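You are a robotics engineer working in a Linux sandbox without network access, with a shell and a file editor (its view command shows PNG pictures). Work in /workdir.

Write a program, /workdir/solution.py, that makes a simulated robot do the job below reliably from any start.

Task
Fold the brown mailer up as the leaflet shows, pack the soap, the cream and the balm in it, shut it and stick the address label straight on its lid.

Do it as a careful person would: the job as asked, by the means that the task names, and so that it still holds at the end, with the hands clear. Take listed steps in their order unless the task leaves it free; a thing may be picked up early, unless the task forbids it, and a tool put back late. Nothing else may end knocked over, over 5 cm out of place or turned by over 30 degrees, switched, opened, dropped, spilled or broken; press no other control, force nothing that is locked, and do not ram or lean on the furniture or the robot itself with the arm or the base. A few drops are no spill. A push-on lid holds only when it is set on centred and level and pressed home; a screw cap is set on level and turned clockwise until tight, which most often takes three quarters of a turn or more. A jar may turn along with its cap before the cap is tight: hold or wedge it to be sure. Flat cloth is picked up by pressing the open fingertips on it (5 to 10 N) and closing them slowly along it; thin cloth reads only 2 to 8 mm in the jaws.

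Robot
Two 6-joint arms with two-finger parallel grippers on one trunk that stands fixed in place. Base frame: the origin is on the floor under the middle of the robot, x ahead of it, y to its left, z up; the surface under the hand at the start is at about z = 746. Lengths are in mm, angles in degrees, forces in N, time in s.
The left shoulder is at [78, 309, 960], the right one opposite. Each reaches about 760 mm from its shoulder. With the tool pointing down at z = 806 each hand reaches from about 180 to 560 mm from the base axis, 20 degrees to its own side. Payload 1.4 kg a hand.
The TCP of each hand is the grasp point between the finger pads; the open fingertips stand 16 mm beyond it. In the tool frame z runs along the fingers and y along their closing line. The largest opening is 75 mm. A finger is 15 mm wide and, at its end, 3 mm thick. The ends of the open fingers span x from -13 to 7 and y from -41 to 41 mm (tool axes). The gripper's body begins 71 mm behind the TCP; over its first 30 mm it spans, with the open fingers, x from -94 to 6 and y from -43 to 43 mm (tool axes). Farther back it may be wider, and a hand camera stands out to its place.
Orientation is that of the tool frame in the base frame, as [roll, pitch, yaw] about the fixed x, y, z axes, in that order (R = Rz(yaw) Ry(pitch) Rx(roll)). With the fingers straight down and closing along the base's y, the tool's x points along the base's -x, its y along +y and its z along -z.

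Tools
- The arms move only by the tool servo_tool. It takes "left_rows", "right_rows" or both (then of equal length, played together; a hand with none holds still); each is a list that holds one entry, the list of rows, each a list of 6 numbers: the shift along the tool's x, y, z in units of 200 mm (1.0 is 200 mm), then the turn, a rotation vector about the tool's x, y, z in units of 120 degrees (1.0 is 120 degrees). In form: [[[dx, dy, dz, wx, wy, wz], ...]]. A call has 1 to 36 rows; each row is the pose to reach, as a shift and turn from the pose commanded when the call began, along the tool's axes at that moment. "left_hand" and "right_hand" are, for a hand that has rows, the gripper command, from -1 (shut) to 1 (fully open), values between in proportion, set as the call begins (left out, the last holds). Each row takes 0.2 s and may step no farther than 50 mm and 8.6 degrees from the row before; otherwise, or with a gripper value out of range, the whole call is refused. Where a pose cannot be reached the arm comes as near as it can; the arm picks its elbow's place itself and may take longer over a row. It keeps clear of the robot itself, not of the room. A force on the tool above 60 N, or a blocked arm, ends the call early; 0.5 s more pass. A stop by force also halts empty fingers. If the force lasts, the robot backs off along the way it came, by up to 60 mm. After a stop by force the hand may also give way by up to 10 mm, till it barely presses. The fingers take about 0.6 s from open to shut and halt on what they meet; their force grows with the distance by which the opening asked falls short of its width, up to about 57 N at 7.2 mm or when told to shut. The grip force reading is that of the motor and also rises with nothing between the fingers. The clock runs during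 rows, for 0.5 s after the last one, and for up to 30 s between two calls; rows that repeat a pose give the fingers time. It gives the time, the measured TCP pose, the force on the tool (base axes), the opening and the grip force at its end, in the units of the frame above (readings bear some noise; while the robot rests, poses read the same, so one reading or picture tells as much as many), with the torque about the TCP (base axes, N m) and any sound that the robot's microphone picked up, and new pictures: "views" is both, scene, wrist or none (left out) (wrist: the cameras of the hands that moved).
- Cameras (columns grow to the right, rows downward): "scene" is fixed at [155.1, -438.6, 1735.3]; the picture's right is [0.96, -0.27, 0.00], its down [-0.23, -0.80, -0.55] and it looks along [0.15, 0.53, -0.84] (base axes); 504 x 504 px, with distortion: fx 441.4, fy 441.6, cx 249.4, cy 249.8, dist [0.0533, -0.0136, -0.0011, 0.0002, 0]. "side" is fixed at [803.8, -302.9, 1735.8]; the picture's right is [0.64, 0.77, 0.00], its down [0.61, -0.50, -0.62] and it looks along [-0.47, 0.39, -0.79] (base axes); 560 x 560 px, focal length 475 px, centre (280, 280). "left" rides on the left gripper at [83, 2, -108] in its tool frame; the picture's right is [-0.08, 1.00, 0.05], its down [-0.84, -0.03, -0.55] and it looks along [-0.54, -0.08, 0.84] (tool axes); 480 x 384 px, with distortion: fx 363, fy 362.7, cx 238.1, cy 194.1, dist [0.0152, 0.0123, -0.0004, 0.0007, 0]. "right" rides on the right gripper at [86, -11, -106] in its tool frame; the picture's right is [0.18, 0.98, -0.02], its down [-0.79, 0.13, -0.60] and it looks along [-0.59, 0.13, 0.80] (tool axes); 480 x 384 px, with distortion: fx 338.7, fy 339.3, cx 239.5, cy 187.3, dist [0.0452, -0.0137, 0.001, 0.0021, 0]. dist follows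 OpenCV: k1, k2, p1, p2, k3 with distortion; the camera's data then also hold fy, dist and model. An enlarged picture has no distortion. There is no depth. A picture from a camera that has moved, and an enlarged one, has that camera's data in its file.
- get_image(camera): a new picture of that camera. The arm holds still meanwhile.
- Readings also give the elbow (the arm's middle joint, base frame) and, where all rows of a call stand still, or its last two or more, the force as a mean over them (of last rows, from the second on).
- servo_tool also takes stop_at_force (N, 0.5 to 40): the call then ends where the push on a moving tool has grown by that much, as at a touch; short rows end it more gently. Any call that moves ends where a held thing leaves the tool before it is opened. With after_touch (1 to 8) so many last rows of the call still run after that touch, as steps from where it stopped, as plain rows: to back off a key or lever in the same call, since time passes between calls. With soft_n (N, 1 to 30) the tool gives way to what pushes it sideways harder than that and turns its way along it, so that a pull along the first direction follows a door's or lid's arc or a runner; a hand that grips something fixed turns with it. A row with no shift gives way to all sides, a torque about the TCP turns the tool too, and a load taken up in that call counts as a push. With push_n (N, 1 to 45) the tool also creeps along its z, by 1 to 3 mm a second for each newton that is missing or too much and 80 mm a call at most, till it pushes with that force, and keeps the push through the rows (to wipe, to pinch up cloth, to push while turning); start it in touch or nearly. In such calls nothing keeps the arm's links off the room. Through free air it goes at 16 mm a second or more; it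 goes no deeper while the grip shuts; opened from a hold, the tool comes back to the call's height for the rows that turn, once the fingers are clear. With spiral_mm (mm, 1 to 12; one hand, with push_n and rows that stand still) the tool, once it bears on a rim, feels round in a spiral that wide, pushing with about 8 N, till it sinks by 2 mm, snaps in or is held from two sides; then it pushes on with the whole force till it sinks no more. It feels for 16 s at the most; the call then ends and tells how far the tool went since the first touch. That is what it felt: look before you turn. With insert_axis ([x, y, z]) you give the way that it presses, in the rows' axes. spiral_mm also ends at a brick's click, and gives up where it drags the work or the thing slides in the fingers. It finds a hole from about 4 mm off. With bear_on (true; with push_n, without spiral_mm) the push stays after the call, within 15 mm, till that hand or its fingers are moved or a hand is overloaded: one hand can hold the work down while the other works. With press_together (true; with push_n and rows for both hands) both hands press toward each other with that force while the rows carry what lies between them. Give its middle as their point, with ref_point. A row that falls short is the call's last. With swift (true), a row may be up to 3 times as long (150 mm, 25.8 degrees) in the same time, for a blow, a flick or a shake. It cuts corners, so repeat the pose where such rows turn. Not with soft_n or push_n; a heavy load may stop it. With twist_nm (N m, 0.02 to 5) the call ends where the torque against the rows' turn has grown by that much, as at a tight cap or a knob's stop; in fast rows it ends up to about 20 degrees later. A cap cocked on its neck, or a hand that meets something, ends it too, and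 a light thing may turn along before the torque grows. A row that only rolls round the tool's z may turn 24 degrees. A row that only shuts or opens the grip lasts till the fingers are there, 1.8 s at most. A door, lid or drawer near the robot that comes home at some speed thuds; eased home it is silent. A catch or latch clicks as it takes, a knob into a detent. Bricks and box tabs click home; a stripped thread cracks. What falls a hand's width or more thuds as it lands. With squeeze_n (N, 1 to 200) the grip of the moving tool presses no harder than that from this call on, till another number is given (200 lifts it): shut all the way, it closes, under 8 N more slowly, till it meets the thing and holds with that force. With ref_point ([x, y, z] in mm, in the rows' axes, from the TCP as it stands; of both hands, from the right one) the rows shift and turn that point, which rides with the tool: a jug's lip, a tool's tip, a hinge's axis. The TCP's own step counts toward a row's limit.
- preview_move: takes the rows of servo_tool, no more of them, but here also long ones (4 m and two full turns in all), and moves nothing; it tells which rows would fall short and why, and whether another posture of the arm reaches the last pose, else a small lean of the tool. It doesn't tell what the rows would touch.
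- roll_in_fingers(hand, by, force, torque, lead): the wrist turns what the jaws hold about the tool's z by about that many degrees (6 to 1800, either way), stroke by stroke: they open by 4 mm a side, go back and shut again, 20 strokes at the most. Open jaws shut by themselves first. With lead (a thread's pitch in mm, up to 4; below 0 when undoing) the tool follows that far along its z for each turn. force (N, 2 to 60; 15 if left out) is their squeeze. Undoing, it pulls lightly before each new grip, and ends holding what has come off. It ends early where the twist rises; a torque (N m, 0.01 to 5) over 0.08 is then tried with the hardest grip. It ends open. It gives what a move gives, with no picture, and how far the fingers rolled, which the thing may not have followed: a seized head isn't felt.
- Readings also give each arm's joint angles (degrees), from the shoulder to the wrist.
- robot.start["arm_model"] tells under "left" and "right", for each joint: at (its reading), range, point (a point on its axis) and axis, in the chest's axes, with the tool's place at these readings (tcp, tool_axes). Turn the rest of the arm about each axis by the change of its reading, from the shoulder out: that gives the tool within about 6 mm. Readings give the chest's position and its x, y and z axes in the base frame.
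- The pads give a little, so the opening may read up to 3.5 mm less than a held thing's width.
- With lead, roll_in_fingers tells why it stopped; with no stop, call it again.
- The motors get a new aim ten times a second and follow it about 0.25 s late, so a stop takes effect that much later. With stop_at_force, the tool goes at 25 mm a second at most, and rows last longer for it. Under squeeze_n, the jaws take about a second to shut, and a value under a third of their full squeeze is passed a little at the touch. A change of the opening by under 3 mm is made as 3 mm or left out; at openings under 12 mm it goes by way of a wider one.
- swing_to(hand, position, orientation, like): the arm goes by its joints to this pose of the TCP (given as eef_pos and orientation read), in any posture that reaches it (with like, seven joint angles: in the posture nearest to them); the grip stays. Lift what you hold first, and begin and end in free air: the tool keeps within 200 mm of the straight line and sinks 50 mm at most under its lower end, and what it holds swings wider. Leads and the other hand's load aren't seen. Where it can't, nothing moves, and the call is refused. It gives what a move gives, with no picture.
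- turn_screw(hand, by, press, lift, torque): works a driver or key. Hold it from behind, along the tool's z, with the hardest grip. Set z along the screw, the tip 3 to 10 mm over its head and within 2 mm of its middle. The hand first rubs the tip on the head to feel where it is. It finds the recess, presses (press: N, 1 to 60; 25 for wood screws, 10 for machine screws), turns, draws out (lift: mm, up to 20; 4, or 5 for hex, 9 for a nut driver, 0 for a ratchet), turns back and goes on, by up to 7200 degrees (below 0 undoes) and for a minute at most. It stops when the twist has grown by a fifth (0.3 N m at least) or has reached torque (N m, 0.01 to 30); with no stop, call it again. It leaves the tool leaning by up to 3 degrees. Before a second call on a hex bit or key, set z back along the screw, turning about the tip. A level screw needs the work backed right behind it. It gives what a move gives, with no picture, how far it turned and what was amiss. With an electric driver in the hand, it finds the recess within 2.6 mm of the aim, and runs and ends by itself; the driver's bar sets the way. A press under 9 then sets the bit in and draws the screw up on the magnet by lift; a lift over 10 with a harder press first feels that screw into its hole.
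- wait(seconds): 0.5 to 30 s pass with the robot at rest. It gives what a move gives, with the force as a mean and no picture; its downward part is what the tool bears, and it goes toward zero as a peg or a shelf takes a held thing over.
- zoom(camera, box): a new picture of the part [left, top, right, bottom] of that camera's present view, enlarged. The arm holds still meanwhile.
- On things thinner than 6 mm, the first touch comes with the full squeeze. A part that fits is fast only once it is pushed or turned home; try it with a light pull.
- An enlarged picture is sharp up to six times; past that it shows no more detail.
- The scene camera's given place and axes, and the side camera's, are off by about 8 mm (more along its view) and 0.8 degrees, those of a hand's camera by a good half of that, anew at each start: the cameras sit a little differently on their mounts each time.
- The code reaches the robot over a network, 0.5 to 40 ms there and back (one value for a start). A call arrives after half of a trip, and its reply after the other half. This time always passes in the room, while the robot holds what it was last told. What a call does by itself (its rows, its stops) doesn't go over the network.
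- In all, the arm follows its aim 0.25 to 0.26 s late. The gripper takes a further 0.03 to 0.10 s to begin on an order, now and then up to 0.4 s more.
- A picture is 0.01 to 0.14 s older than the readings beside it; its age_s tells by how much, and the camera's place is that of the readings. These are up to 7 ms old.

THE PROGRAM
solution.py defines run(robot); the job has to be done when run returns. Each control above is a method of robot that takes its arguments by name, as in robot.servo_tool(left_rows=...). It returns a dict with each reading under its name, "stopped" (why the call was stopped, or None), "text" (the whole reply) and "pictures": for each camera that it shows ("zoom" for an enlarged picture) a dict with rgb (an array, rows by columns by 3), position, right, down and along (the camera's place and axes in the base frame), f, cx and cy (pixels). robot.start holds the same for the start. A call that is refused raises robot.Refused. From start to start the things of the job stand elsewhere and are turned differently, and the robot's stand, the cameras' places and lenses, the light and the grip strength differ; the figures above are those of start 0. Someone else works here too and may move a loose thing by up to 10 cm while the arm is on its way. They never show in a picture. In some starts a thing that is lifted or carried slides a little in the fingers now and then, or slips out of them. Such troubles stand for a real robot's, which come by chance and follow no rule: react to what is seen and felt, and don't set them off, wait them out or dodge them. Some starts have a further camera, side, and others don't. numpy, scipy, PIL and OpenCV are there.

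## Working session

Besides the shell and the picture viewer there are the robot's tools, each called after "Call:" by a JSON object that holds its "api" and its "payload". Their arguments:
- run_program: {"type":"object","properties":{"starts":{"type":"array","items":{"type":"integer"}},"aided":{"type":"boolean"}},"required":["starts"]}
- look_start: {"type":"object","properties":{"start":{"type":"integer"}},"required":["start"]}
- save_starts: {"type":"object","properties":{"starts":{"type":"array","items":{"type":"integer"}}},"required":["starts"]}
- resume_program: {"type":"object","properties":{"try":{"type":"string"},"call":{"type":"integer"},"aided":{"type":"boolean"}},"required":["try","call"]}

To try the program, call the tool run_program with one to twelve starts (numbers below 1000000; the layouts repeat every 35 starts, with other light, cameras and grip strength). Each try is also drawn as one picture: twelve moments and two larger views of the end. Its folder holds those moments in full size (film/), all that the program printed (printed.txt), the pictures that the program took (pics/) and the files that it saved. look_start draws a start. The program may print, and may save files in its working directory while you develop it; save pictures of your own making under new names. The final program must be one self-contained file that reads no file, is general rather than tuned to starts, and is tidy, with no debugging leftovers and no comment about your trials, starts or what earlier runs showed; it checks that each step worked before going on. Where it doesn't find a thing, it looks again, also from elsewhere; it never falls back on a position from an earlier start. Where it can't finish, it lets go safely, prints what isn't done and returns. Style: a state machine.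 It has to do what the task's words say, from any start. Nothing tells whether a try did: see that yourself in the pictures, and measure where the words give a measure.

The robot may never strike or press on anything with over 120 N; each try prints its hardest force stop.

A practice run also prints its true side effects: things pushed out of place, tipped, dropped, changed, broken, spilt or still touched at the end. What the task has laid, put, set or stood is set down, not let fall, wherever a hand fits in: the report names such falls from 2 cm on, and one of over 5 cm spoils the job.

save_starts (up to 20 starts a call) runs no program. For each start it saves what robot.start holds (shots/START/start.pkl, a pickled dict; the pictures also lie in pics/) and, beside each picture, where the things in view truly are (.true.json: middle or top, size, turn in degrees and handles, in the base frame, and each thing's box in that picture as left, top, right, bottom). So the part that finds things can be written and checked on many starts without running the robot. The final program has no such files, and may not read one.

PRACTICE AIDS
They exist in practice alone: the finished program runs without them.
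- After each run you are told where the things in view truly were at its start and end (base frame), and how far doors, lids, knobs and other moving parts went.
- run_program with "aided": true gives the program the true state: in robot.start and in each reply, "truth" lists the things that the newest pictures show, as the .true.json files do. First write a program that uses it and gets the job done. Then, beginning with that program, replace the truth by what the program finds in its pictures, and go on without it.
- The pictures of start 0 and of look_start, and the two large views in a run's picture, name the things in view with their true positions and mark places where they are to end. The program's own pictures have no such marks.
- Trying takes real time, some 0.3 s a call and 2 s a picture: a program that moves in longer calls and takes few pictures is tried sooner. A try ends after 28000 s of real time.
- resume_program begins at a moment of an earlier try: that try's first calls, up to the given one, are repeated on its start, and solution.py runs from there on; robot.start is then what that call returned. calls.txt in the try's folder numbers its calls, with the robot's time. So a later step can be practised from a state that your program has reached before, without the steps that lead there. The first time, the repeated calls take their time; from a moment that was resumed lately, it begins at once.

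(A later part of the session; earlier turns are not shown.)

```bash
cd /workdir && cat src/i_sides.py
```

```text
from h_walls import *  # DEV


# ---------------------------------------------------------------- the double side walls

def on_flap(outer, roll, along):
    """How far out from the side crease, and how high, a point on the inner wall's outer face is."""
    return (polar(TOP_AT - WIDTH, outer) + polar(INNER_AT - TOP_AT, outer + roll / 2) + polar(along, outer + roll)
            + polar(MID, outer + roll - 90) + (0, MID))


class SideFolder(WallFolder):

    def take_front(self, hand, shapes=()):
        """Grip the front wall from above. That squares it, and the box then goes with this hand."""
        if self.holds.get(hand) == "front":
            return
        self.release(hand)
        s, opening = SIGN[hand], 44
        upright = self.shape({"front": 90})

        def at(way, lean, v):
            return fork(self.rim("front", (-DEPTH - HEIGHT, s * v), 180, upright), way, THICK, 90, lean, depth=28)

        options = [(w, b, v) for w in (1, -1) for b in range(-40, 41, 10) for v in (24, 40, 56)]
        centres, radii, _ = body_spheres(self.arms[hand], [at(*o) for o in options], 0)
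        across = (radii - s * apply(inv(self.place), centres)[..., 1]).max(1)
        pose = at(*self.choose(hand, list(zip(across / 80, options)),
                               [(at, {**upright, **a}, opening) for a in shapes or [{}]], False, ["front"]))
        self.go(hand, shifted(pose, 45 * EZ), opening, [pose])
        self.rig.grip(hand, 0)
        st(self, "took", hand)  # TRACE
        self.holds[hand] = "front"
        if not 1 < self.arms[hand].opening < 5:
            raise Failure("the front wall is not in the fingers")
        self.rig.press(hand, -12 * EZ)
        slip = gap(self.place, self.arms[hand].pose)[:3] - gap(self.place, pose)[:3]
        self.angles, self.grasp = upright, shifted(inv(self.place) @ pose, slip * EY)
        self.follow(hand)

    def take_side(self, hand):
        """Grip a finished side wall from above, near its front end."""
        if self.holds.get(hand) == "side":
            return
        s = SIGN[hand]
        crease = self.rim("bottom", (-12, s * WIDTH), s * 90)

        def at(lean):
            return fork(crease, s, 9.7, 0, -s * lean, MID, 42)

        pose = at(*self.choose(hand, [(abs(b - 48) / 50, (b,)) for b in range(20, 57, 4)], [(at, self.angles, 36)],
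                               skip=[n for n in PANELS if n.startswith(hand) and "wing" not in n]))
        self.go(hand, shifted(pose, 36 * EZ), 36, [pose])
        self.rig.grip(hand, 0)
        st(self, "took", hand)  # TRACE
        self.holds[hand] = "side"
        if not 6 < self.arms[hand].opening < 12:
            raise Failure("the side wall is not in the fingers")
        self.grasp = inv(self.place) @ pose
        self.rig.press(hand, -6 * EZ)

    def follow(self, hand):
        """The box stands where the hand that grips it has got to."""
        pose = self.arms[hand].pose
        turn = placed(0, 0, heading_of(pose @ inv(self.grasp)))
        self.place = shifted(turn, (pose[:3, 3] - apply(turn, self.grasp[:3, 3])) * vec(1, 1, 0))

    def carry(self, hand, place):
        """Slide the held box to another place."""
        self.shove(hand, [place @ self.grasp] * 2, [np.zeros(3), -8 * EZ], 50)
        self.follow(hand)

    def heel(self, hand, rise):
        """Roll the held box so that its flap on the far side from this hand leaves the table."""
        foot = EAR_END if self.angles[hand + " back ear"] < 45 else WIDTH
        pose = self.place @ hinge(SIGN[hand] * foot * EY, -SIGN[hand] * EX, math.degrees(rise / (foot + INNER_END))) @ self.grasp
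        self.shove(hand, [pose, pose], [np.zeros(3), -12 * EZ * (rise == 0)], 40)
        if rise == 0:
            self.follow(hand)

    def raise_flap(self, hand):
        """Carry the side flap up by its edge until the outer wall stands and the inner wall leans in."""
        s, opening = SIGN[hand], 30
        crease = self.rim("bottom", (-2, s * WIDTH), s * 90)
        length = INNER_END - INNER_AT

        def at(lean, outer, roll):
            tilt = np.interp(outer, (10, 90), (40, 25))
            tip = on_flap(outer, roll, length) - polar(15, max(outer + roll, 90 - tilt))
            return fork(crease, s, opening, tilt, -s * lean * min(1, outer / 60), tip[0], max(tip[1], 4))

        steps = ((10, 8), (25, 12), (45, 16), (65, 22), (82, 32), (92, 50), (94, 75))
        lean, = self.choose(hand, [(b / 200, (b,)) for b in range(0, 41, 5)],
                            [(lambda b, k=k: at(b, *k), self.angles, opening) for k in steps[2::2]])
        self.go(hand, fork(crease, s, 50, 40, 0, 180, 75), 50)
        self.heel(other(hand), 69)
        st(self, "heeled", other(hand))  # TRACE
        self.rig.line(hand, [fork(crease, s, 50, 40, 0, *tip) for tip in ((150, 56), (108, 38))], 50)
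        self.heel(other(hand), 0)
        crease = self.rim("bottom", (-2, s * WIDTH), s * 90)
        st(self, "under", hand)  # TRACE
        self.shove(hand, [at(lean, *k) for k in steps[1:]], [crease[:3, :3] @ vec(0, *polar(1, sum(k) + 90)) for k in steps[1:]],
                   60, opening)
        st(self, "flap up", hand)  # TRACE
        self.rig.call("wait", seconds=5)
        self.rig.line(hand, [at(lean, *k) for k in ((85, 55), (65, 40), (45, 28), (32, 22))], 80)
        st(self, "flap eased", hand)  # TRACE
        self.angles.update({hand + " outer": 36, hand + " top": 33, hand + " inner": 3})

    def roll_flap(self, hand):
        """One finger rolls the inner wall over the ears, the other backs the outer wall; then they pinch."""
        s, wide = SIGN[hand], 62
        crease = self.rim("bottom", (28, s * WIDTH), s * 90)
        outer, roll = self.angles[hand + " outer"], self.angles[hand + " top"] + self.angles[hand + " inner"]

        def over(lean, outer, roll, tilt, off=0.0):
            tip = on_flap(outer, roll, 38) + polar(off + 1, outer + roll - 90) + polar(wide, -tilt)
            less = np.interp(outer + roll, (80, 200), (lean - 22, 0))
            return shifted(fork(crease, s, wide, tilt, s * (less - lean), *tip), -1.2 * less * self.place[:3, 0])

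        def astride(lean, opening, height, tilt):
            return fork(crease, s, opening, tilt, -s * lean, MID, height)

        steep = np.clip(112 - outer - roll, 20, 50)
        steps = [(outer, roll, steep, 10), ((outer + 85) / 2, roll + 8, steep)]
        steps += [k for k in ((86, 55, 22), (92, 80, 20)) if k[1] > roll + 8] + [(92, 108, 15)]
        lean, = self.choose(hand, [(b / 50, (b,)) for b in (44, 48)],
                            [(lambda b: over(b, *steps[0]), self.angles, wide),
                             (lambda b: over(b, *steps[-1]), self.angles, wide),
                             (lambda b: astride(b, 12, 25, 0), self.angles, 30)],
                            skip=[n for n in PANELS if n.startswith(hand) and "wing" not in n])
        self.go(hand, over(lean, *steps[0]), wide)
        self.shove(hand, [over(lean, *k) for k in steps[1:]],
                   [crease[:3, :3] @ vec(0, *polar(1 + k[1] / 40, k[0] + k[1] + 90)) for k in steps[1:]], 45)
        st(self, "over", hand)  # TRACE
        self.rig.heard, self.holds[hand] = "", "side"
        for opening, height, tilt in ((52, 38, 6), (36, 30, 2), (20, 24, 0)):
            self.shove(hand, [astride(lean, opening, height, tilt)] * 2, [-1.5 * EZ] * 2, 50, opening)
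            st(self, "pinch", hand)  # TRACE
        self.angles.update({f"{hand} {part}": 90.0 for part in ("outer", "top", "inner", "front ear", "back ear")})
        palm = 66 - 79 * math.cos(math.radians(lean)) + 6.5 * math.sin(math.radians(lean))
        for force in (14, 20, 26, 26):
            self.rig.play({hand: [astride(lean, 9, palm + 4, 0)] * 5}, {hand: 0}, squeeze_n=200)
            st(self, "shut", hand); note(self.rig.heard)  # TRACE
            if self.rig.heard.count("click") > 1:
                break
            if self.arms[hand].opening < 12:
                # The tabs stand on the bottom: with a slack grip the palm presses them into their slots.
                self.rig.grip(hand, 0, squeeze_n=9)
                self.shove(hand, [astride(lean, 9, palm, 0)] * 4, [-force * EZ] * 4, 30)
                st(self, "press", hand); note(self.rig.heard)  # TRACE
            if self.rig.heard.count("click") < 2:
                self.rig.grip(hand, 24, squeeze_n=200)
                st(self, "open", hand)  # TRACE
        else:
            self.rig.grip(hand, 0, squeeze_n=200)
        if "click" not in self.rig.heard:
            self.angles.update({f"{hand} outer": 70, f"{hand} top": 70, f"{hand} inner": 55})
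            raise Failure(f"the tabs of the {hand} wall did not click home")
        self.follow(other(hand))
        self.grasp = inv(self.place) @ self.arms[hand].pose
```

```bash
cd /workdir && cat > /tmp/e1.py <<'EOF'
import sys; sys.path.insert(0,'tools')
from ed import *
sub('i_sides','''        self.heel(other(hand), 69)
''','''        edge = on_flap(self.angles[hand + " outer"], self.angles[hand + " top"] + self.angles[hand + " inner"], length)
        self.heel(other(hand), max(72 - edge[1], 1))
''')
sub('z_dev','''    if t is None: return
    p = job.W''','''    if t is None: return
    last = DEV['calls']; k = 0
    for n in list(PANELS)[1:] * (job.angles.get('back', 0) > 20):
        for c in job.rig.fixed:
            if n in seen or k > 9: continue
            v = job.rig.fixed[c]; px = np.clip(v.project(apply(job.panel(n), np.r_[PANELS[n].outline.mean(0), 0]), v.pose), 20, 480); k += 1
            job.rig.call('zoom', camera=c, box=[int(x) for x in np.r_[px - 12, px + 12]]); DEV['log'][-1]['reply'].pop('pictures'); seen.update(true_angles())
    p = job.W''')
sub('z_dev',"(dict(job.angles), seen, p, first, hand, panels)","(dict(job.angles), seen, p, first, hand, panels); DEV['log'][-1]['extra'] = (dict(job.obstacles), list(job.packed), dict(job.holds), job.state)")
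sub('z_dev',"note('look', d[[0, 1, 5]], tr())","ch = {n.replace('left ', 'L').replace('right ', 'R'): round(a) for n, a in seen.items() if abs(a - DEV['log'][-1]['look'][0].get(n, 0)) > 3}; note('look', d[[0, 1, 5]], k, len(seen), str(ch).replace(\"'\", ''))")
sub('e_survey',"        self.angles = {}\n","        self.angles = dict.fromkeys(PANELS, 0.0)\n")
EOF
python3 /tmp/e1.py; tools/mm 0 12 28 2>&1 | tail -8 | cut -c1-200; python3 tools/build.py exp/job.py
```

```text
 wing right : q[ 19 28 107 15 32 -53] margin 30 plate 207 table 92 mate 115 tuck 1 boxes [37, 120, 172, 44, 25, 504]
0 [ 15. 400. 70.] -> label 
12 [ 1.7 430. -75. ] -> label 
 wing right : q[ 21 30 104 12 34 -50] margin 32 plate 213 table 92 mate 117 lid 1 boxes [37, 116, 244, 44, 30, 418]
28 [ 29.8 435. 95. ] -> label 
```

Call:
{"api": "run_program", "payload": {"starts": [105,117,133,106], "aided": true}}

```text
start 105: the program crashed; ended at 202 s after 134 calls; force stops 0; side effects: order is still touched; picture: runs/070_start105/film.png
truly, at the start (base frame, mm): brown mailer middle [387.0, 97.0, 747.0], turned -80.0 degrees; soap middle [457.0, 540.0, 761.0], turned -94.0 degrees; brown mailer inside top [391.0, 98.0, 748.0], turned -80.0 degrees; cream middle [343.0, 519.0, 761.0], turned -121.0 degrees; balm middle [268.0, 531.0, 761.0], turned -90.0 degrees; address label middle [344.0, -276.0, 821.0], turned -88.0 degrees; label feeder middle [370.0, -275.0, 783.0], turned -88.0 degrees; teal t-shirt middle [353.0, -516.0, 782.0], its own corners (two of the hem, then the upper outer ends) [[357.0, -595.0, 747.0], [341.0, -522.0, 747.0], [442.0, -460.0, 747.0], [274.0, -575.0, 747.0]], the middle of its top edge [360.0, -431.0, 750.0], 19% lying open; brown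 mailer left inner wall middle [351.0, 293.0, 747.0], turned to 0.0 degrees (shut 90.0, open 0.0); brown mailer left wall top middle [357.0, 260.0, 747.0], turned to 0.0 degrees (shut 90.0, open 0.0); brown mailer left front ear middle [280.0, 200.0, 747.0], turned to -0.0 degrees (shut 90.0, open 0.0); brown mailer left outer wall middle [364.0, 225.0, 747.0], turned to -0.0 degrees (shut 90.0, open 0.0); order board middle [351.0, 542.0, 749.0], turned -92.0 degrees; brown mailer left back ear middle [451.0, 231.0, 747.0], turned to 0.0 degrees (shut 90.0, open 0.0); left drawer of the table middle [328.0, 381.0, 651.0], slid to 40.7 (shut 0.0, open 310.0); washcloth middle [559.0, -463.0, 767.0], its own corners [[551.0, -512.0, 748.0], [616.0, -420.0, 748.0], [523.0, -445.0, 785.0], [470.0, -539.0, 748.0]], 28% lying open
truly, at the end (base frame, mm): brown mailer middle [399.0, 68.0, 747.0], turned -88.0 degrees; soap middle [457.0, 540.0, 761.0], turned -94.0 degrees; brown mailer inside top [403.0, 68.0, 748.0], turned -88.0 degrees; cream middle [343.0, 519.0, 761.0], turned -121.0 degrees; balm middle [268.0, 531.0, 761.0], turned -90.0 degrees; address label middle [344.0, -276.0, 821.0], turned -88.0 degrees; brown mailer left inner wall middle [393.0, 267.0, 747.0], turned to -0.0 degrees (shut 90.0, open 0.0); brown mailer left wall top middle [394.0, 233.0, 747.0], turned to -0.2 degrees (shut 90.0, open 0.0); brown mailer right outer wall middle [403.0, -62.0, 747.0], turned to 0.0 degrees (shut 90.0, open 0.0); brown mailer left outer wall middle [395.0, 198.0, 747.0], turned to 0.1 degrees (shut 90.0, open 0.0); brown mailer front wall middle [311.0, 65.0, 747.0], turned to 0.0 degrees (shut 90.0, open 0.0); brown mailer back wall middle [487.0, 71.0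, 747.0], turned to -0.0 degrees (shut 90.0, open 0.0); brown mailer right front ear middle [316.0, -55.0, 747.0], turned to 0.0 degrees (shut 90.0, open 0.0); brown mailer right back ear middle [489.0, -49.0, 747.0], turned to 0.0 degrees (shut 90.0, open 0.0); brown mailer left back ear middle [482.0, 190.0, 747.0], turned to 0.0 degrees (shut 90.0, open 0.0); brown mailer right wall top middle [404.0, -97.0, 747.0], turned to -0.0 degrees (shut 90.0, open 0.0)
truly, parts that move: brown mailer left inner wall turns from 90 (shut) to 0 (open) degrees: 0 at the start, -0.5 to 0.1 on the way, -0 at the end; brown mailer left wall top turns from 90 (shut) to 0 (open) degrees: 0 at the start, -0.5 to 0.1 on the way, -0.2 at the end; brown mailer left front ear turns from 90 (shut) to 0 (open) degrees: -0 at the start, -0 to -0 on the way, 0 at the end; brown mailer left outer wall turns from 90 (shut) to 0 (open) degrees: -0 at the start, -0 to 0.5 on the way, 0.1 at the end; brown mailer left back ear turns from 90 (shut) to 0 (open) degrees: 0 at the start, 0 to 0.1 on the way, 0 at the end; left drawer of the table slides from 0 (shut) to 310 (open) mm: 40.7 at the start, 40.7 to 40.7 on the way, 40.7 at the end; brown mailer right inner wall turns from 90 (shut) to 0 (open) degrees: 0 at the start, 0 to 0 on the way, 0 at the end; brown mailer right front ear turns from 90 (shut) to 0 (open) degrees: -0 at the start, -0 to 0.1 on the way, 0 at the end
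tip: the side flap did not come off the table
tip: the side flap did not come off the table
Traceback (most recent call last):
  File "solution.py", line 2569, in run
    pickle.dump(DEV['log'], open('log.pkl', 'wb'))
    ~~~~~~~~~~~^^^^^^^^^^^^^^^^^^^^^^^^^^^^^^^^^^^
_pickle.PicklingError: Can't pickle <class '<run_path>.Block'>: import of module '<run_path>' failed

start 117: the program crashed; ended at 483 s after 337 calls; force stops 0; side effects: order front is still touched; order left side is still touched; order left inner is still touched; picture: runs/070_start117/film.png
truly, at the start (base frame, mm): brown mailer middle [456.0, -34.0, 748.0], turned -69.0 degrees; soap middle [529.0, 409.0, 762.0], turned 45.0 degrees; brown mailer inside top [459.0, -32.0, 749.0], turned -69.0 degrees; cream middle [531.0, 306.0, 761.0], turned 13.0 degrees; balm middle [562.0, 228.0, 762.0], turned 23.0 degrees; address label middle [506.0, -427.0, 822.0], turned -80.0 degrees; brown mailer front wall middle [374.0, -65.0, 748.0], turned to 0.0 degrees (shut 90.0, open 0.0); brown mailer right front ear middle [417.0, -176.0, 748.0], turned to -0.0 degrees (shut 90.0, open 0.0); brown mailer left front ear middle [332.0, 48.0, 748.0], turned to -0.0 degrees (shut 90.0, open 0.0); brown mailer right outer wall middle [501.0, -155.0, 748.0], turned to -0.0 degrees (shut 90.0, open 0.0); brown mailer right wall top middle [514.0, -188.0, 748.0], turned to 0.0 degrees (shut 90.0, open 0.0); brown mailer left outer wall middle [410.0, 88.0, 748.0], turned to -0.0 degrees (shut 90.0, open 0.0); brown mailer right inner wall middle [526.0, -220.0, 748.0], turned to 0.0 degrees (shut 90.0, open 0.0); brown mailer back wall middle [538.0, -3.0, 748.0], turned to -0.0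 degrees (shut 90.0, open 0.0); brown mailer left wall top middle [397.0, 121.0, 748.0], turned to 0.0 degrees (shut 90.0, open 0.0); brown mailer right back ear middle [579.0, -115.0, 748.0], turned to 0.0 degrees (shut 90.0, open 0.0)
truly, at the end (base frame, mm): brown mailer middle [438.0, -71.0, 748.0], turned -91.0 degrees; soap middle [529.0, 409.0, 762.0], turned 45.0 degrees; brown mailer inside top [442.0, -71.0, 749.0], turned -91.0 degrees; cream middle [531.0, 306.0, 761.0], turned 13.0 degrees; balm middle [562.0, 228.0, 762.0], turned 23.0 degrees; address label middle [506.0, -427.0, 822.0], turned -80.0 degrees; brown mailer left inner wall middle [440.0, 18.0, 785.0], turned to 129.7 degrees (shut 90.0, open 0.0); brown mailer left outer wall middle [440.0, 27.0, 780.0], turned to 90.6 degrees (shut 90.0, open 0.0); brown mailer left wall top middle [440.0, 24.0, 813.0], turned to 43.1 degrees (shut 90.0, open 0.0); brown mailer left back ear middle [471.0, 23.0, 778.0], turned to 90.2 degrees (shut 90.0, open 0.0); brown mailer left front ear middle [408.0, 24.0, 779.0], turned to 90.1 degrees (shut 90.0, open 0.0); brown mailer front wall middle [381.0, -70.0, 779.0], turned to 88.3 degrees (shut 90.0, open 0.0); brown mailer right front ear middle [374.0, -189.0, 778.0], turned to -8.9 degrees (shut 90.0, open 0.0); brown mailer left lid wing middle [496.0, 38.0, 866.0], turned to 3.9 degrees (shut 90.0, open 0.0); brown mailer back wall middle [494.0, -72.0, 780.0], turned to 90.3 degrees (shut 90.0, open 0.0); brown mailer right outer wall middle [435.0, -201.0, 748.0], turned to 0.4 degrees (shut 90.0, open 0.0)
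truly, parts that move: brown mailer front wall turns from 90 (shut) to 0 (open) degrees: 0 at the start, -0.3 to 148.4 on the way, 88.3 at the end; brown mailer right front ear turns from 90 (shut) to 0 (open) degrees: -0 at the start, -27.8 to 1 on the way, -8.9 at the end; brown mailer left front ear turns from 90 (shut) to 0 (open) degrees: -0 at the start, -27.8 to 163.8 on the way, 90.1 at the end; brown mailer right outer wall turns from 90 (shut) to 0 (open) degrees: -0 at the start, -0 to 3.8 on the way, 0.4 at the end; brown mailer right wall top turns from 90 (shut) to 0 (open) degrees: 0 at the start, 0 to 2.2 on the way, 1.2 at the end; brown mailer left outer wall turns from 90 (shut) to 0 (open) degrees: -0 at the start, -0 to 90.8 on the way, 90.6 at the end; brown mailer right inner wall turns from 90 (shut) to 0 (open) degrees: 0 at the start, -0.3 to 1.3 on the way, 1.3 at the end; brown mailer back wall turns from 90 (shut) to 0 (open) degrees: -0 at the start, -0.3 to 147.8 on the way, 90.3 at the end
roll left: the tabs of the left wall did not click home
roll left: the tabs of the left wall did not click home
Traceback (most recent call last):
  File "solution.py", line 2569, in run
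    pickle.dump(DEV['log'], open('log.pkl', 'wb'))
    ~~~~~~~~~~~^^^^^^^^^^^^^^^^^^^^^^^^^^^^^^^^^^^
_pickle.PicklingError: Can't pickle <class '<run_path>.Block'>: import of module '<run_path>' failed

start 133: the program crashed; ended at 295 s after 193 calls; force stops 0; side effects: none; picture: runs/070_start133/film.png
truly, at the start (base frame, mm): brown mailer middle [464.0, 63.0, 748.0], turned -107.0 degrees; soap middle [465.0, 480.0, 761.0], turned -60.0 degrees; brown mailer inside top [468.0, 62.0, 749.0], turned -107.0 degrees; cream middle [482.0, 564.0, 761.0], turned 116.0 degrees; balm middle [537.0, 580.0, 760.0], turned 93.0 degrees; address label middle [467.0, -269.0, 821.0], turned -47.0 degrees; teal t-shirt middle [431.0, -494.0, 783.0], its own corners (two of the hem, then the upper outer ends) [[434.0, -573.0, 748.0], [419.0, -500.0, 747.0], [522.0, -440.0, 747.0], [351.0, -551.0, 747.0]], the middle of its top edge [440.0, -409.0, 751.0], 19% lying open; label feeder middle [486.0, -252.0, 784.0], turned -47.0 degrees; brown mailer right inner wall middle [405.0, -127.0, 748.0], turned to 0.0 degrees (shut 90.0, open 0.0); brown mailer right wall top middle [415.0, -95.0, 748.0], turned to 0.0 degrees (shut 90.0, open 0.0); right drawer of the table middle [461.0, -195.0, 651.0], slid to 32.1 (shut 0.0, open 310.0); washcloth middle [638.0, -445.0, 768.0], its own corners [[629.0, -493.0, 749.0], [696.0, -402.0, 749.0], [602.0, -426.0, 785.0], [548.0, -519.0, 749.0]], 28% lying open; order board middle [500.0, 546.0, 749.0], turned 143.0 degrees; brown mailer right outer wall middle [425.0, -61.0, 748.0], turned to -0.0 degrees (shut 90.0, open 0.0); brown mailer right front ear middle [346.0, -26.0, 748.0], turned to -0.0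 degrees (shut 90.0, open 0.0); brown mailer right back ear middle [511.0, -77.0, 748.0], turned to 0.0 degrees (shut 90.0, open 0.0)
truly, at the end (base frame, mm): brown mailer middle [441.0, 81.0, 748.0], turned -100.0 degrees; soap middle [465.0, 480.0, 761.0], turned -60.0 degrees; brown mailer inside top [445.0, 80.0, 749.0], turned -100.0 degrees; cream middle [482.0, 564.0, 761.0], turned 116.0 degrees; balm middle [537.0, 580.0, 760.0], turned 93.0 degrees; address label middle [467.0, -269.0, 821.0], turned -47.0 degrees; brown mailer left front ear middle [377.0, 214.0, 748.0], turned to -0.0 degrees (shut 90.0, open 0.0); brown mailer left wall top middle [471.0, 243.0, 748.0], turned to 0.0 degrees (shut 90.0, open 0.0); brown mailer left inner wall middle [477.0, 276.0, 748.0], turned to 0.0 degrees (shut 90.0, open 0.0); brown mailer left outer wall middle [464.0, 208.0, 748.0], turned to -0.0 degrees (shut 90.0, open 0.0); brown mailer front wall middle [355.0, 96.0, 748.0], turned to -0.0 degrees (shut 90.0, open 0.0); brown mailer left back ear middle [548.0, 183.0, 748.0], turned to 0.0 degrees (shut 90.0, open 0.0); left drawer of the table middle [463.0, 405.0, 651.0], slid to 0.0 (shut 0.0, open 310.0); brown mailer back wall middle [528.0, 65.0, 748.0], turned to -0.0 degrees (shut 90.0, open 0.0); teal t-shirt middle [431.0, -494.0, 783.0], its own corners (two of the hem, then the upper outer ends) [[434.0, -573.0, 748.0], [419.0, -500.0, 747.0], [522.0, -440.0, 747.0], [351.0, -551.0, 747.0]], the middle of its top edge [440.0, -409.0, 751.0], 19% lying open; brown mailer right front ear middle [334.0, -22.0, 748.0], turned to 0.0 degrees (shut 90.0, open 0.0)
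truly, parts that move: brown mailer right inner wall turns from 90 (shut) to 0 (open) degrees: 0 at the start, 0 to 0 on the way, 0 at the end; brown mailer right wall top turns from 90 (shut) to 0 (open) degrees: 0 at the start, 0 to 0.1 on the way, 0.1 at the end; right drawer of the table slides from 0 (shut) to 310 (open) mm: 32.1 at the start, 32.1 to 32.1 on the way, 32.1 at the end; brown mailer right outer wall turns from 90 (shut) to 0 (open) degrees: -0 at the start, -0 to -0 on the way, 0 at the end; brown mailer right front ear turns from 90 (shut) to 0 (open) degrees: -0 at the start, -0 to -0 on the way, 0 at the end; brown mailer right back ear turns from 90 (shut) to 0 (open) degrees: 0 at the start, 0 to 0 on the way, -0 at the end; brown mailer left front ear turns from 90 (shut) to 0 (open) degrees: -0 at the start, -0 to -0 on the way, -0 at the end; left drawer of the table slides from 0 (shut) to 310 (open) mm: 0 at the start, 0 to 0 on the way, 0 at the end
align: the blank does not slide to its place
align: the blank does not slide to its place
Traceback (most recent call last):
  File "solution.py", line 2569, in run
    pickle.dump(DEV['log'], open('log.pkl', 'wb'))
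    ~~~~~~~~~~~^^^^^^^^^^^^^^^^^^^^^^^^^^^^^^^^^^^
_pickle.PicklingError: Can't pickle <class '<run_path>.Block'>: import of module '<run_path>' failed

start 106: the program crashed; ended at 204 s after 135 calls; force stops 0; side effects: order is still touched; picture: runs/070_start106/film.png
truly, at the start (base frame, mm): brown mailer middle [385.0, 10.0, 761.0], turned -110.0 degrees; soap middle [546.0, 473.0, 775.0], turned 94.0 degrees; brown mailer inside top [389.0, 9.0, 763.0], turned -110.0 degrees; cream middle [470.0, 420.0, 776.0], turned 135.0 degrees; balm middle [429.0, 330.0, 774.0], turned -53.0 degrees; address label middle [335.0, -360.0, 835.0], turned -123.0 degrees; label feeder middle [356.0, -374.0, 797.0], turned -123.0 degrees; brown mailer left front ear middle [344.0, 152.0, 761.0], turned to -0.0 degrees (shut 90.0, open 0.0); teal t-shirt middle [269.0, -564.0, 797.0], its own corners (two of the hem, then the upper outer ends) [[259.0, -643.0, 761.0], [257.0, -569.0, 761.0], [367.0, -526.0, 761.0], [181.0, -607.0, 761.0]], the middle of its top edge [292.0, -482.0, 765.0], 19% lying open; brown mailer left inner wall middle [453.0, 198.0, 761.0], turned to 0.0 degrees (shut 90.0, open 0.0); brown mailer left wall top middle [441.0, 165.0, 761.0], turned to 0.0 degrees (shut 90.0, open 0.0); brown mailer left outer wall middle [429.0, 133.0, 761.0], turned to -0.0 degrees (shut 90.0, open 0.0); brown mailer front wall middle [303.0, 40.0, 761.0], turned to 0.0 degrees (shut 90.0, open 0.0); washcloth middle [481.0, -551.0, 781.0], its own corners [[464.0, -597.0, 763.0], [546.0, -518.0, 763.0], [449.0, -526.0, 799.0], [380.0, -609.0, 763.0]], 28% lying open; brown mailer right inner wall middle [318.0, -177.0, 761.0], turned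 to 0.0 degrees (shut 90.0, open 0.0); order board middle [483.0, 401.0, 763.0], turned -32.0 degrees
truly, at the end (base frame, mm): brown mailer middle [386.0, -8.0, 761.0], turned -91.0 degrees; soap middle [546.0, 473.0, 775.0], turned 94.0 degrees; brown mailer inside top [390.0, -8.0, 763.0], turned -91.0 degrees; cream middle [470.0, 420.0, 776.0], turned 135.0 degrees; balm middle [429.0, 330.0, 774.0], turned -53.0 degrees; address label middle [335.0, -360.0, 835.0], turned -123.0 degrees; brown mailer left inner wall middle [390.0, 191.0, 762.0], turned to -0.3 degrees (shut 90.0, open 0.0); brown mailer left wall top middle [389.0, 157.0, 762.0], turned to -0.3 degrees (shut 90.0, open 0.0); brown mailer right outer wall middle [382.0, -138.0, 761.0], turned to 0.0 degrees (shut 90.0, open 0.0); brown mailer left outer wall middle [389.0, 122.0, 762.0], turned to 0.3 degrees (shut 90.0, open 0.0); brown mailer back wall middle [474.0, -10.0, 761.0], turned to 0.0 degrees (shut 90.0, open 0.0); brown mailer front wall middle [298.0, -6.0, 761.0], turned to 0.0 degrees (shut 90.0, open 0.0); brown mailer right back ear middle [469.0, -130.0, 761.0], turned to 0.0 degrees (shut 90.0, open 0.0); brown mailer right front ear middle [296.0, -126.0, 761.0], turned to 0.0 degrees (shut 90.0, open 0.0); brown mailer left back ear middle [475.0, 110.0, 761.0], turned to 0.0 degrees (shut 90.0, open 0.0); brown mailer right wall top middle [382.0, -173.0, 761.0], turned to 0.0 degrees (shut 90.0, open 0.0)
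truly, parts that move: brown mailer left front ear turns from 90 (shut) to 0 (open) degrees: -0 at the start, -0 to -0 on the way, 0 at the end; brown mailer left inner wall turns from 90 (shut) to 0 (open) degrees: 0 at the start, -0.6 to 0 on the way, -0.3 at the end; brown mailer left wall top turns from 90 (shut) to 0 (open) degrees: 0 at the start, -0.6 to 0 on the way, -0.3 at the end; brown mailer left outer wall turns from 90 (shut) to 0 (open) degrees: -0 at the start, -0 to 0.7 on the way, 0.3 at the end; brown mailer front wall turns from 90 (shut) to 0 (open) degrees: 0 at the start, 0 to 0 on the way, 0 at the end; brown mailer right inner wall turns from 90 (shut) to 0 (open) degrees: 0 at the start, 0 to 0 on the way, 0 at the end; brown mailer right wall top turns from 90 (shut) to 0 (open) degrees: 0 at the start, 0 to 0 on the way, 0 at the end; brown mailer right outer wall turns from 90 (shut) to 0 (open) degrees: -0 at the start, -0 to -0 on the way, 0 at the end
tip: the side flap did not come off the table
tip: the side flap did not come off the table
Traceback (most recent call last):
  File "solution.py", line 2569, in run
    pickle.dump(DEV['log'], open('log.pkl', 'wb'))
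    ~~~~~~~~~~~^^^^^^^^^^^^^^^^^^^^^^^^^^^^^^^^^^^
_pickle.PicklingError: Can't pickle <class '<run_path>.Block'>: import of module '<run_path>' failed
```

```bash
cd /workdir && python3 - <<'EOF'
import sys; sys.path.insert(0,'tools')
from ed import *
sub('z_dev',"(dict(job.obstacles), list","(_freeze(job.obstacles), list")
EOF
cat > tools/nn <<'EOF'
#!/bin/sh
# compact notes: nn RUN_startN 'from-regex' count [width]
awk -v p="$2" '$0~p{f=1} f' /workdir/runs/$1/notes.txt | grep -v -E "\] (plan|hold|choose|search) | N 1[0-9][0-9] " | sed 's/ [0-9]*s\]//; s/^\[//; s/TRUE //; s/CHECKPOINT//; s/\[ */[/g; s/  */ /g; s/ \]/]/g; s/ tilt0//; s/\(w [0-9]*\.[0-9]\)0/\1/' | cut -c1-${4:-160} | head -$3
EOF
chmod +x tools/nn; tools/nn 070_start105 'CHECKPOINT tip' 7; tools/nn 070_start106 'CHECKPOINT tip' 6; tools/nn 070_start117 'CHECKPOINT tip' 11;  tools/nn 070_start117 'heeled' 24
```

```text
88 == tip box[399, 68, 747] yaw2
94 rubbed l at [-5.4 177.3 76.9] err [-3.4 -9. -6.9] F [0.6 1.4 -0.6] w 50.5 
98 rubbed l at [-4.3 181.1 78.1] err [-2.3 -5.2 -5.8] F [0.6 0.3 -1.1] w 50.5 
99 rubbed l at [-4.3 181.1 78.] err [-2.3 -5.2 -5.9] F [-0.3 0.3 -0.7] w 50.5 
102 set l at [-3.2 237.3 0.6] err [-1.2 0.8 -0.7] F [1.6 1.4 4.7] w 50.2 
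103 wedged l at [1.9 225.8 2.2] err [3.9 3.3 1.3] F [-0.5 5.2 0.2] w 50.5 
104 under l at [21. 183.5 35.3] err [-2.8 2. -1.8] F [-3.7 -0.6 0.5] w 50.5 
91 == tip 
97 rubbed l at [-2.9 179.6 78.6] err [-0.9 -6.7 -6.6] F [3.4 -0.3 -0.8] w 49.6 box[386, -8, 761] yaw-1
101 rubbed l at [-3.5 179.4 79.3] err [-1.5 -6.9 -5.7] F [0.9 0.4 -0.1] w 49.6 
105 rubbed l at [-3. 178.7 80.4] err [-1. -7.6 -4.9] F [-2. 0.4 -0.7] w 49.6 
106 rubbed l at [-2.9 178.8 80.4] err [-0.9 -7.6 -4.9] F [-0.6 0.3 -0.2] w 49.6 
109 set l at [-2.3 237.9 1.2] err [-0.3 1.4 -0.1] F [-1.5 0.7 2.7] w 49.6 
87 == tip 
93 rubbed l at [-2.1 191.9 76.3] err [-0.1 5.6 -7.8] F [-5.6 4.5 0.5] w 50.5 Linner=14 Louter=16 Ltop=30
94 rubbed l at [-2. 191.8 76.2] err [-0. 5.5 -8.] F [-1.4 3.3 0.7] w 50.5 
97 set l at [-3.2 236.6 1.2] err [-1.2 0.1 -0.2] F [-2.7 1.4 4.9] w 50.2 Linner=-1 Louter=2 Ltop=11
98 wedged l at [-4.2 217.8 3.1] err [-2.2 -4.7 1.6] F [-0.3 -0.1 0.6] w 50.3 
99 under l at [24.1 183.1 33.9] err [-1.8 1.8 -2.9] F [-2.8 0.1 -0.1] w 50.3 Linner=2 Louter=6 Ltop=15 box[431, -63, 748] yaw2
100 gripped l at [24.3 186.7 30.3] err [-1.6 -9.7 2.4] F [2.5 -2.8 -1.1] w 2.0 Linner=8 Louter=9 Ltop=21
105 swung l at [-49.5 192.2 89.] err [-3.9 -4.2 1.7] F [1.9 0.6 3.6] w 2.0 Lfront ear=-5 Router=2 box[399, -60, 801] yaw3 tilt65 front=64
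114 released l at [0.1 246.2 97.7] err [0.5 0.2 0.2] F [-0.8 -1. -1.3] w 29.9 Lfront ear=0 Linner=1 Louter=3 Ltop=13 box[428, -54, 768] yaw5 tilt21 front=21
119 look [1.9 9.3 -0.] 0 11 {Ltop: 13, Louter: 3}
119 == prop 
269 heeled r at [-55.8 -48.2 56.] err [0.7 -1.9 -3.] F [-1.4 1. 0.5] w 2.6 Router=4 Rtop=2 box[425, -62, 766] yaw4 tilt8
271 under l at [-2.4 189. 53.8] err [-0.5 -0.5 -0.3] F [0.3 1. 0.5] w 50.5 Linner=3 Louter=12 Ltop=17 Router=1 box[424, -59, 748] yaw4
272 flap up l at [0.8 36.9 86.6] err [2.8 6.3 0.4] F [-3.1 4.3 3.2] w 30.4 Lback ear=100 Linner=18 Louter=91 Ltop=61 back=71 box[428, -64, 748] yaw2
274 flap eased l at [-2.5 172.8 84.6] err [-0.5 -0.3 -0.4] F [-1.6 -0.3 2.9] w 30.4 Lback ear=97 Linner=5 Llid wing=14 Louter=35 Ltop=29
290 look [3.6 -5.6 -1.9] 10 11 {back: 72}
290 == roll left 
292 over l at [18.2 90.5 39.7] err [-9.8 6.5 -9.9] F [-2.4 2.5 6.1] w 61.9 Lback ear=95 Lfront ear=101 Linner=84 Louter=91 Ltop=44
293 pinch l at [24.7 74.7 37.7] err [-3.3 0.7 -3.] F [-2. 1.8 2.9] w 51.9 Lback ear=93 Lfront ear=98
294 pinch l at [25.1 81.7 35.9] err [-2.9 -0.1 5.2] F [-5.9 3.5 6.6] w 36.9 Lback ear=91 Linner=104 Ltop=37
295 pinch l at [25.4 86.1 34.9] err [-2.6 -3.7 10.9] F [-5.8 1.8 7.4] w 29.1 Lfront ear=96 Linner=114 Ltop=34
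296 shut l at [25.8 85.9 35.2] err [-2.2 -9.4 17.5] F [-5.4 -0.2 9.1] w 27.5 
297 open l at [25.9 85.8 35.1] err [-2.1 -9.5 17.4] F [-5.8 1.6 9.6] w 27.9 Ltop=36
298 shut l at [26.2 87.4 34.9] err [-1.8 -7.9 17.2] F [-6.7 1.6 9.7] w 24.7 Lfront ear=94 Linner=116 back=73
299 open l at [26.9 86.2 35.4] err [-1.1 -9.1 17.7] F [-7.4 3.5 10.5] w 26.9 Linner=112 Ltop=40 box[429, -64, 748] yaw2
300 shut l at [27.2 88.5 35.4] err [-0.8 -6.8 17.7] F [-6.8 2.3 10.4] w 21.1 Linner=118 box[429, -64, 748] yaw1
301 open l at [29.3 85.4 36.9] err [1.3 -9.9 19.2] F [-6.9 2.5 9.2] w 27.7 Linner=113 Ltop=36
302 shut l at [29.4 88.5 36.8] err [1.4 -6.8 19.1] F [-6.3 2.5 10.6] w 20.4 Linner=119 Ltop=40 back=75
303 open l at [31.2 85.7 38.4] err [3.2 -9.6 20.7] F [-5.9 1.4 9.4] w 26.5 Linner=113 Ltop=38 box[430, -65, 748] yaw1
304 FAILURE the tabs of the left wall did not click home ['state_roll', 'roll_flap']
318 == roll left Rfront ear=-9 box[425, -59, 748] yaw3 front=88
320 took r at [-58.5 -38.3 41.5] err [-2. -0.3 -1.6] F [-0.3 -0.7 0.6] w 2.6 Lfront ear=92 back=77 box[425, -61, 748] yaw2 front=90 lid=6
323 over l at [30.1 84.9 54.2] err [2.1 1. 4.5] F [-4.2 3.3 6.6] w 62.1 Lback ear=150 Linner=77 Louter=79 Ltop=36 back=90 box[425, -61, 748] yaw1 lid=3
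324 pinch l at [38.6 73.1 57.8] err [10.6 -0.8 17.] F [-3.5 7.7 6.1] w 54.2 Linner=109 Llid wing=20 Louter=83 Ltop=2 box[433, -68, 748] yaw0 lid=-7
325 pinch l at [41.8 70.6 57.3] err [13.8 -11.2 26.7] F [-6.6 9.7 9.3] w 52.5 Linner=117 Ltop=-7 box[436, -70, 748] yaw-1 lid=-9
```

```bash
cd /workdir && python3 - <<'EOF'
import sys; sys.path.insert(0,'tools')
from ed import *
between('h_walls','            bends = [(0, 0)','            st(self, "rubbed"','''            rolls = (0, 2, 5, 9, 14, 20, 27, 34, 41, 48, 52)
            arc = [self.flap_rim(hand, -2, min(roll / 2, 3), roll) for roll in rolls]
            self.rig.play({hand: [shifted(at(-0.5, z, 12), (r - rim)[:3, 3]) for r in arc]}, None,
                          {hand: [r[:3, :3] @ vec(0, -min(3.5 + a / 3, 7.5), min(0.3 + a / 16, 2)) for r, a in zip(arc, rolls)]})
''')
sub('h_walls','> -7.5:','> -10:')
EOF
tools/nn 070_start117 'CHECKPOINT back' 24 170 | sed 's/at \[[^]]*\]//'; grep "plan\|choose" runs/070_start117/notes.txt | sed -n '7,10p' | cut -c1-200; tools/nn 070_start133 'CHECKPOINT align' 20 120
cat > exp/s.py <<'EOF'
def main(robot):
    self=revive(Job,robot); goal=self.folding_place(); play=self.rig.play; n=[0]
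    def spy(paths,*a,**k):
        play(paths,*a,**k)
        if len(paths)==2:
            n[0]+=1
            if n[0]<4: self.rig.call('zoom',camera='right',box=[150,90,330,240]); st(self,'spy','right')
    self.rig.play=spy
    self.slide(vec(-(DEPTH + 8), EAR_END + 3, 0), vec(-9, 16, 0), self.way_to(goal))
EOF
ls runs/070_start133/ck*; python3 tools/build.py exp/s.py runs/070_start133/ck_67.pkl
```

```text
144 == back box[426, -56, 748] yaw4
148 back l  err [-22.5 35.3 8.2] F [-7.6 9.5 8.9] w 0.0 Lback ear=-13 Rback ear=-13 Router=-0 back=143 box[426, -56, 748] yaw5 lid=12
160 back l  err [0.2 0.2 -2.4] F [7.9 0.5 -2.9] w 0.0 Lback ear=-13 Rback ear=-13 back=89 lid=8
175 look [0. 0. 1.] 10 11 {}
175 == front 
178 front l  err [-2.2 1.3 4.3] F [-4.4 0.5 6.4] w 26.0 Lfront ear=-4 Louter=1 Rfront ear=-4 front=138
190 front l  err [0.3 1.2 -0.8] F [-0.3 0.6 -1.4] w 26.0 Lfront ear=-12 Rfront ear=-12 front=87
205 look [0. 0. 1.] 10 11 {lid: 8}
205 == ear left back 
207 left back ear l  err [3.5 -0.7 2.2] F [1.7 0.1 -1.6] w 0.0 Lback ear=163 back=77
209 left back ear l  err [-0.9 -0.1 -0.5] F [-0.9 -0.1 -0.4] w 0.0 Lback ear=97
224 look [0. 0. 1.] 10 11 {Lback ear: 97}
224 == ear left front 
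226 left front ear l  err [-8.1 0.2 -3.7] F [-1.4 0.6 0.5] w 0.0 Lfront ear=164 front=82
228 left front ear l  err [0.8 1.1 0.7] F [0.4 -0.3 1.3] w 0.0 Lfront ear=98
243 look [0. 0. 1.] 10 11 {Lfront ear: 98}
243 == flap left 
247 took r  err [-0.6 0.9 -0.3] F [-0.6 -0.4 2.] w 2.6 Rfront ear=-4 box[424, -56, 748] yaw4 front=90
250 lid l  err [-1.3 -0.4 -2.4] F [3.6 1. 0.] w 0.0 back=92
252 lid l  err [-0.1 -1.1 1.] F [6.7 0. -0.9] w 0.0 back=89
267 look [-0.5 0. -0.] 10 11 {Rfront ear: -5}
269 heeled r  err [0.7 -1.9 -3.] F [-1.4 1. 0.5] w 2.6 Router=4 Rtop=2 box[425, -62, 766] yaw4 tilt8
271 under l  err [-0.5 -0.5 -0.3] F [0.3 1. 0.5] w 50.5 Linner=3 Louter=12 Ltop=17 Router=1 box[424, -59, 748] yaw4
272 flap up l  err [2.8 6.3 0.4] F [-3.1 4.3 3.2] w 30.4 Lback ear=100 Linner=18 Louter=91 Ltop=61 back=71 box[428, -64, 748] yaw2
[245 341s] choose right (-1, -40, 56) [0.5]
[248 348s] plan left ['74/66/108', '74/66/108'] [0.2 0.3]
[267 361s] choose left (40,) [0.  0.  0.1]
[290 384s] choose left (44,) [0. 0. 0.]
67 == align box[464, 63, 748] yaw-17
67 folding place [29.4 440. 95.]
72 look [0. -0. -0.] 0 10 {}
72 slide left 120/8/180 0.29
73 slide right 150/16/180 0.27
76 slide [-0.8 0.5 0.] l at [-70.4 152.3 2.4] err [12.2 -1.9 1.8] F [5.9 -1.2 3.3] w 0.0 box[462, 65, 748] yaw-17
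76 slide [-0. -0.5 0.] r at [60.2 -132.6 2.9] err [-1. 7.5 1.2] F [-1.2 -3. 0.4] w 0.0 
77 slide [-1.7 1.4 0.] l at [-105.6 157.2 2.4] err [12.5 -3.2 1.8] F [4.9 -1.2 0.3] w 0.0 box[459, 67, 748] yaw-19
77 slide [-0.4 -1.9 0.] r at [53.2 -100.5 2.7] err [-0.8 17.8 1.] F [-5.6 -4.3 2.5] w 0.0 
78 slide [-2.3 2. 0.] l at [-119.9 153.5 2.3] err [11.5 -1.8 1.6] F [5.8 0. 0.9] w 0.0 
78 slide [0.3 -2.3 0.] r at [55.6 -104.7 3.8] err [-9.2 2.3 2.1] F [-4.2 -2.1 3.9] w 0.0 
79 slide [-2.8 2.1 0.] l at [-133.3 152.2 1.9] err [6.5 1. 1.2] F [0.9 0.1 2.] w 0.0 
79 slide [2.2 -2.1 0.] r at [55.5 -106.2 4.2] err [-16. -7.3 2.5] F [-7.1 -2.5 5.] w 0.0 
80 slide [-2.8 2.2 0.] l at [-140.1 150.5 1.5] err [-0.3 -0.7 0.9] F [0.7 -0.1 3.6] w 0.0 
80 slide [3. -1.9 0.] r at [56.4 -106.3 4.3] err [-15.1 -7.4 2.6] F [-9.4 -4.3 5.9] w 0.0 
87 look [20. -31. -19.] 0 9 {}
87 slide left 120/8/180 0.29
88 slide right 150/16/180 0.27
91 slide [-0.6 0.3 0.] l at [-72.7 152.1 2.2] err [10. -0.9 1.6] F [2.2 0.7 1.4] w 0.0 box[457, 71, 748] yaw-19
91 slide [0.4 0.1 0.] r at [61.3 -142.5 0.9] err [-1.5 -2. -0.9] F [-6. -8.3 3.] w 0.0 
runs/070_start133/ck_0.pkl
runs/070_start133/ck_133.pkl
runs/070_start133/ck_67.pkl
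```

Call:
{"api": "resume_program", "payload": {"try": "070_start133", "call": 67, "aided": true}}

```text
start 133: the program ran to its end; ended at 123 s after 12 calls; force stops 0; side effects: none; picture: runs/071_start133/film.png
truly, at the start (base frame, mm): brown mailer middle [464.0, 63.0, 748.0], turned -107.0 degrees; soap middle [465.0, 480.0, 761.0], turned -60.0 degrees; brown mailer inside top [468.0, 62.0, 749.0], turned -107.0 degrees; cream middle [482.0, 564.0, 761.0], turned 116.0 degrees; balm middle [537.0, 580.0, 760.0], turned 93.0 degrees; address label middle [467.0, -269.0, 821.0], turned -47.0 degrees; teal t-shirt middle [431.0, -494.0, 783.0], its own corners (two of the hem, then the upper outer ends) [[434.0, -573.0, 748.0], [419.0, -500.0, 747.0], [522.0, -440.0, 747.0], [351.0, -551.0, 747.0]], the middle of its top edge [440.0, -409.0, 751.0], 19% lying open; label feeder middle [486.0, -252.0, 784.0], turned -47.0 degrees; brown mailer right inner wall middle [405.0, -127.0, 748.0], turned to 0.0 degrees (shut 90.0, open 0.0); brown mailer right wall top middle [415.0, -95.0, 748.0], turned to 0.0 degrees (shut 90.0, open 0.0); right drawer of the table middle [461.0, -195.0, 651.0], slid to 32.1 (shut 0.0, open 310.0); washcloth middle [638.0, -445.0, 768.0], its own corners [[629.0, -493.0, 749.0], [696.0, -402.0, 749.0], [602.0, -426.0, 785.0], [548.0, -519.0, 749.0]], 28% lying open; order board middle [500.0, 546.0, 749.0], turned 143.0 degrees; brown mailer right outer wall middle [425.0, -61.0, 748.0], turned to -0.0 degrees (shut 90.0, open 0.0); brown mailer right front ear middle [346.0, -26.0, 748.0], turned to -0.0 degrees (shut 90.0, open 0.0); brown mailer right back ear middle [511.0, -77.0, 748.0],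 turned to 0.0 degrees (shut 90.0, open 0.0)
truly, at the end (base frame, mm): brown mailer middle [459.0, 68.0, 748.0], turned -108.0 degrees; soap middle [465.0, 480.0, 761.0], turned -60.0 degrees; brown mailer inside top [462.0, 67.0, 749.0], turned -108.0 degrees; cream middle [482.0, 564.0, 761.0], turned 116.0 degrees; balm middle [537.0, 580.0, 760.0], turned 93.0 degrees; address label middle [467.0, -269.0, 821.0], turned -47.0 degrees; brown mailer right back ear middle [503.0, -73.0, 748.0], turned to 0.0 degrees (shut 90.0, open 0.0); brown mailer left front ear middle [414.0, 209.0, 748.0], turned to 0.0 degrees (shut 90.0, open 0.0); brown mailer right lid wing middle [589.0, -92.0, 748.0], turned to 0.0 degrees (shut 90.0, open 0.0); brown mailer right outer wall middle [417.0, -55.0, 748.0], turned to 0.0 degrees (shut 90.0, open 0.0); brown mailer right wall top middle [406.0, -88.0, 748.0], turned to 0.0 degrees (shut 90.0, open 0.0); brown mailer back wall middle [542.0, 40.0, 748.0], turned to 0.0 degrees (shut 90.0, open 0.0); brown mailer lid middle [624.0, 13.0, 748.0], turned to -0.0 degrees (shut 90.0, open 0.0); brown mailer left wall top middle [511.0, 224.0, 748.0], turned to 0.0 degrees (shut 90.0, open 0.0); brown mailer left outer wall middle [500.0, 191.0, 748.0], turned to -0.0 degrees (shut 90.0, open 0.0); brown mailer left inner wall middle [522.0, 257.0, 748.0], turned to -0.0 degrees (shut 90.0, open 0.0)
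truly, parts that move: brown mailer right inner wall turns from 90 (shut) to 0 (open) degrees: 0 at the start, 0 to 0 on the way, 0 at the end; brown mailer right wall top turns from 90 (shut) to 0 (open) degrees: 0 at the start, 0 to 0 on the way, 0 at the end; right drawer of the table slides from 0 (shut) to 310 (open) mm: 32.1 at the start, 32.1 to 32.1 on the way, 32.1 at the end; brown mailer right outer wall turns from 90 (shut) to 0 (open) degrees: -0 at the start, -0 to -0 on the way, 0 at the end; brown mailer right front ear turns from 90 (shut) to 0 (open) degrees: -0 at the start, -0 to -0 on the way, 0 at the end; brown mailer right back ear turns from 90 (shut) to 0 (open) degrees: 0 at the start, 0 to 0 on the way, 0 at the end; brown mailer left front ear turns from 90 (shut) to 0 (open) degrees: -0 at the start, -0 to -0 on the way, 0 at the end; left drawer of the table slides from 0 (shut) to 310 (open) mm: 0 at the start, 0 to 0 on the way, 0 at the end
```

```bash
cd /workdir && grep spy runs/071*/notes.txt | cut -c1-150; python3 tools/show.py 071_start133 -c 3 -s 400
```

```text
[71 116s] spy r at [  62.2 -147.1    0.2] err [-2.3  3.4 -1.5] F [-3.6 -3.3  0.6] w 0.00 TRUE box[464, 64, 748] yaw-18 tilt0
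[73 118s] spy r at [  60.9 -144.6    1.4] err [-0.3 -4.5 -0.3] F [-2.3 -6.1  2.7] w 0.00 TRUE box[462, 65, 748] yaw-17 tilt0
[75 119s] spy r at [ 52.3 -95.6   3.1] err [-1.7 22.7  1.4] F [-1.6 -1.6  1. ] w 0.00 TRUE box[459, 68, 748] yaw-19 tilt0
/workdir/runs/071_start133 3
```

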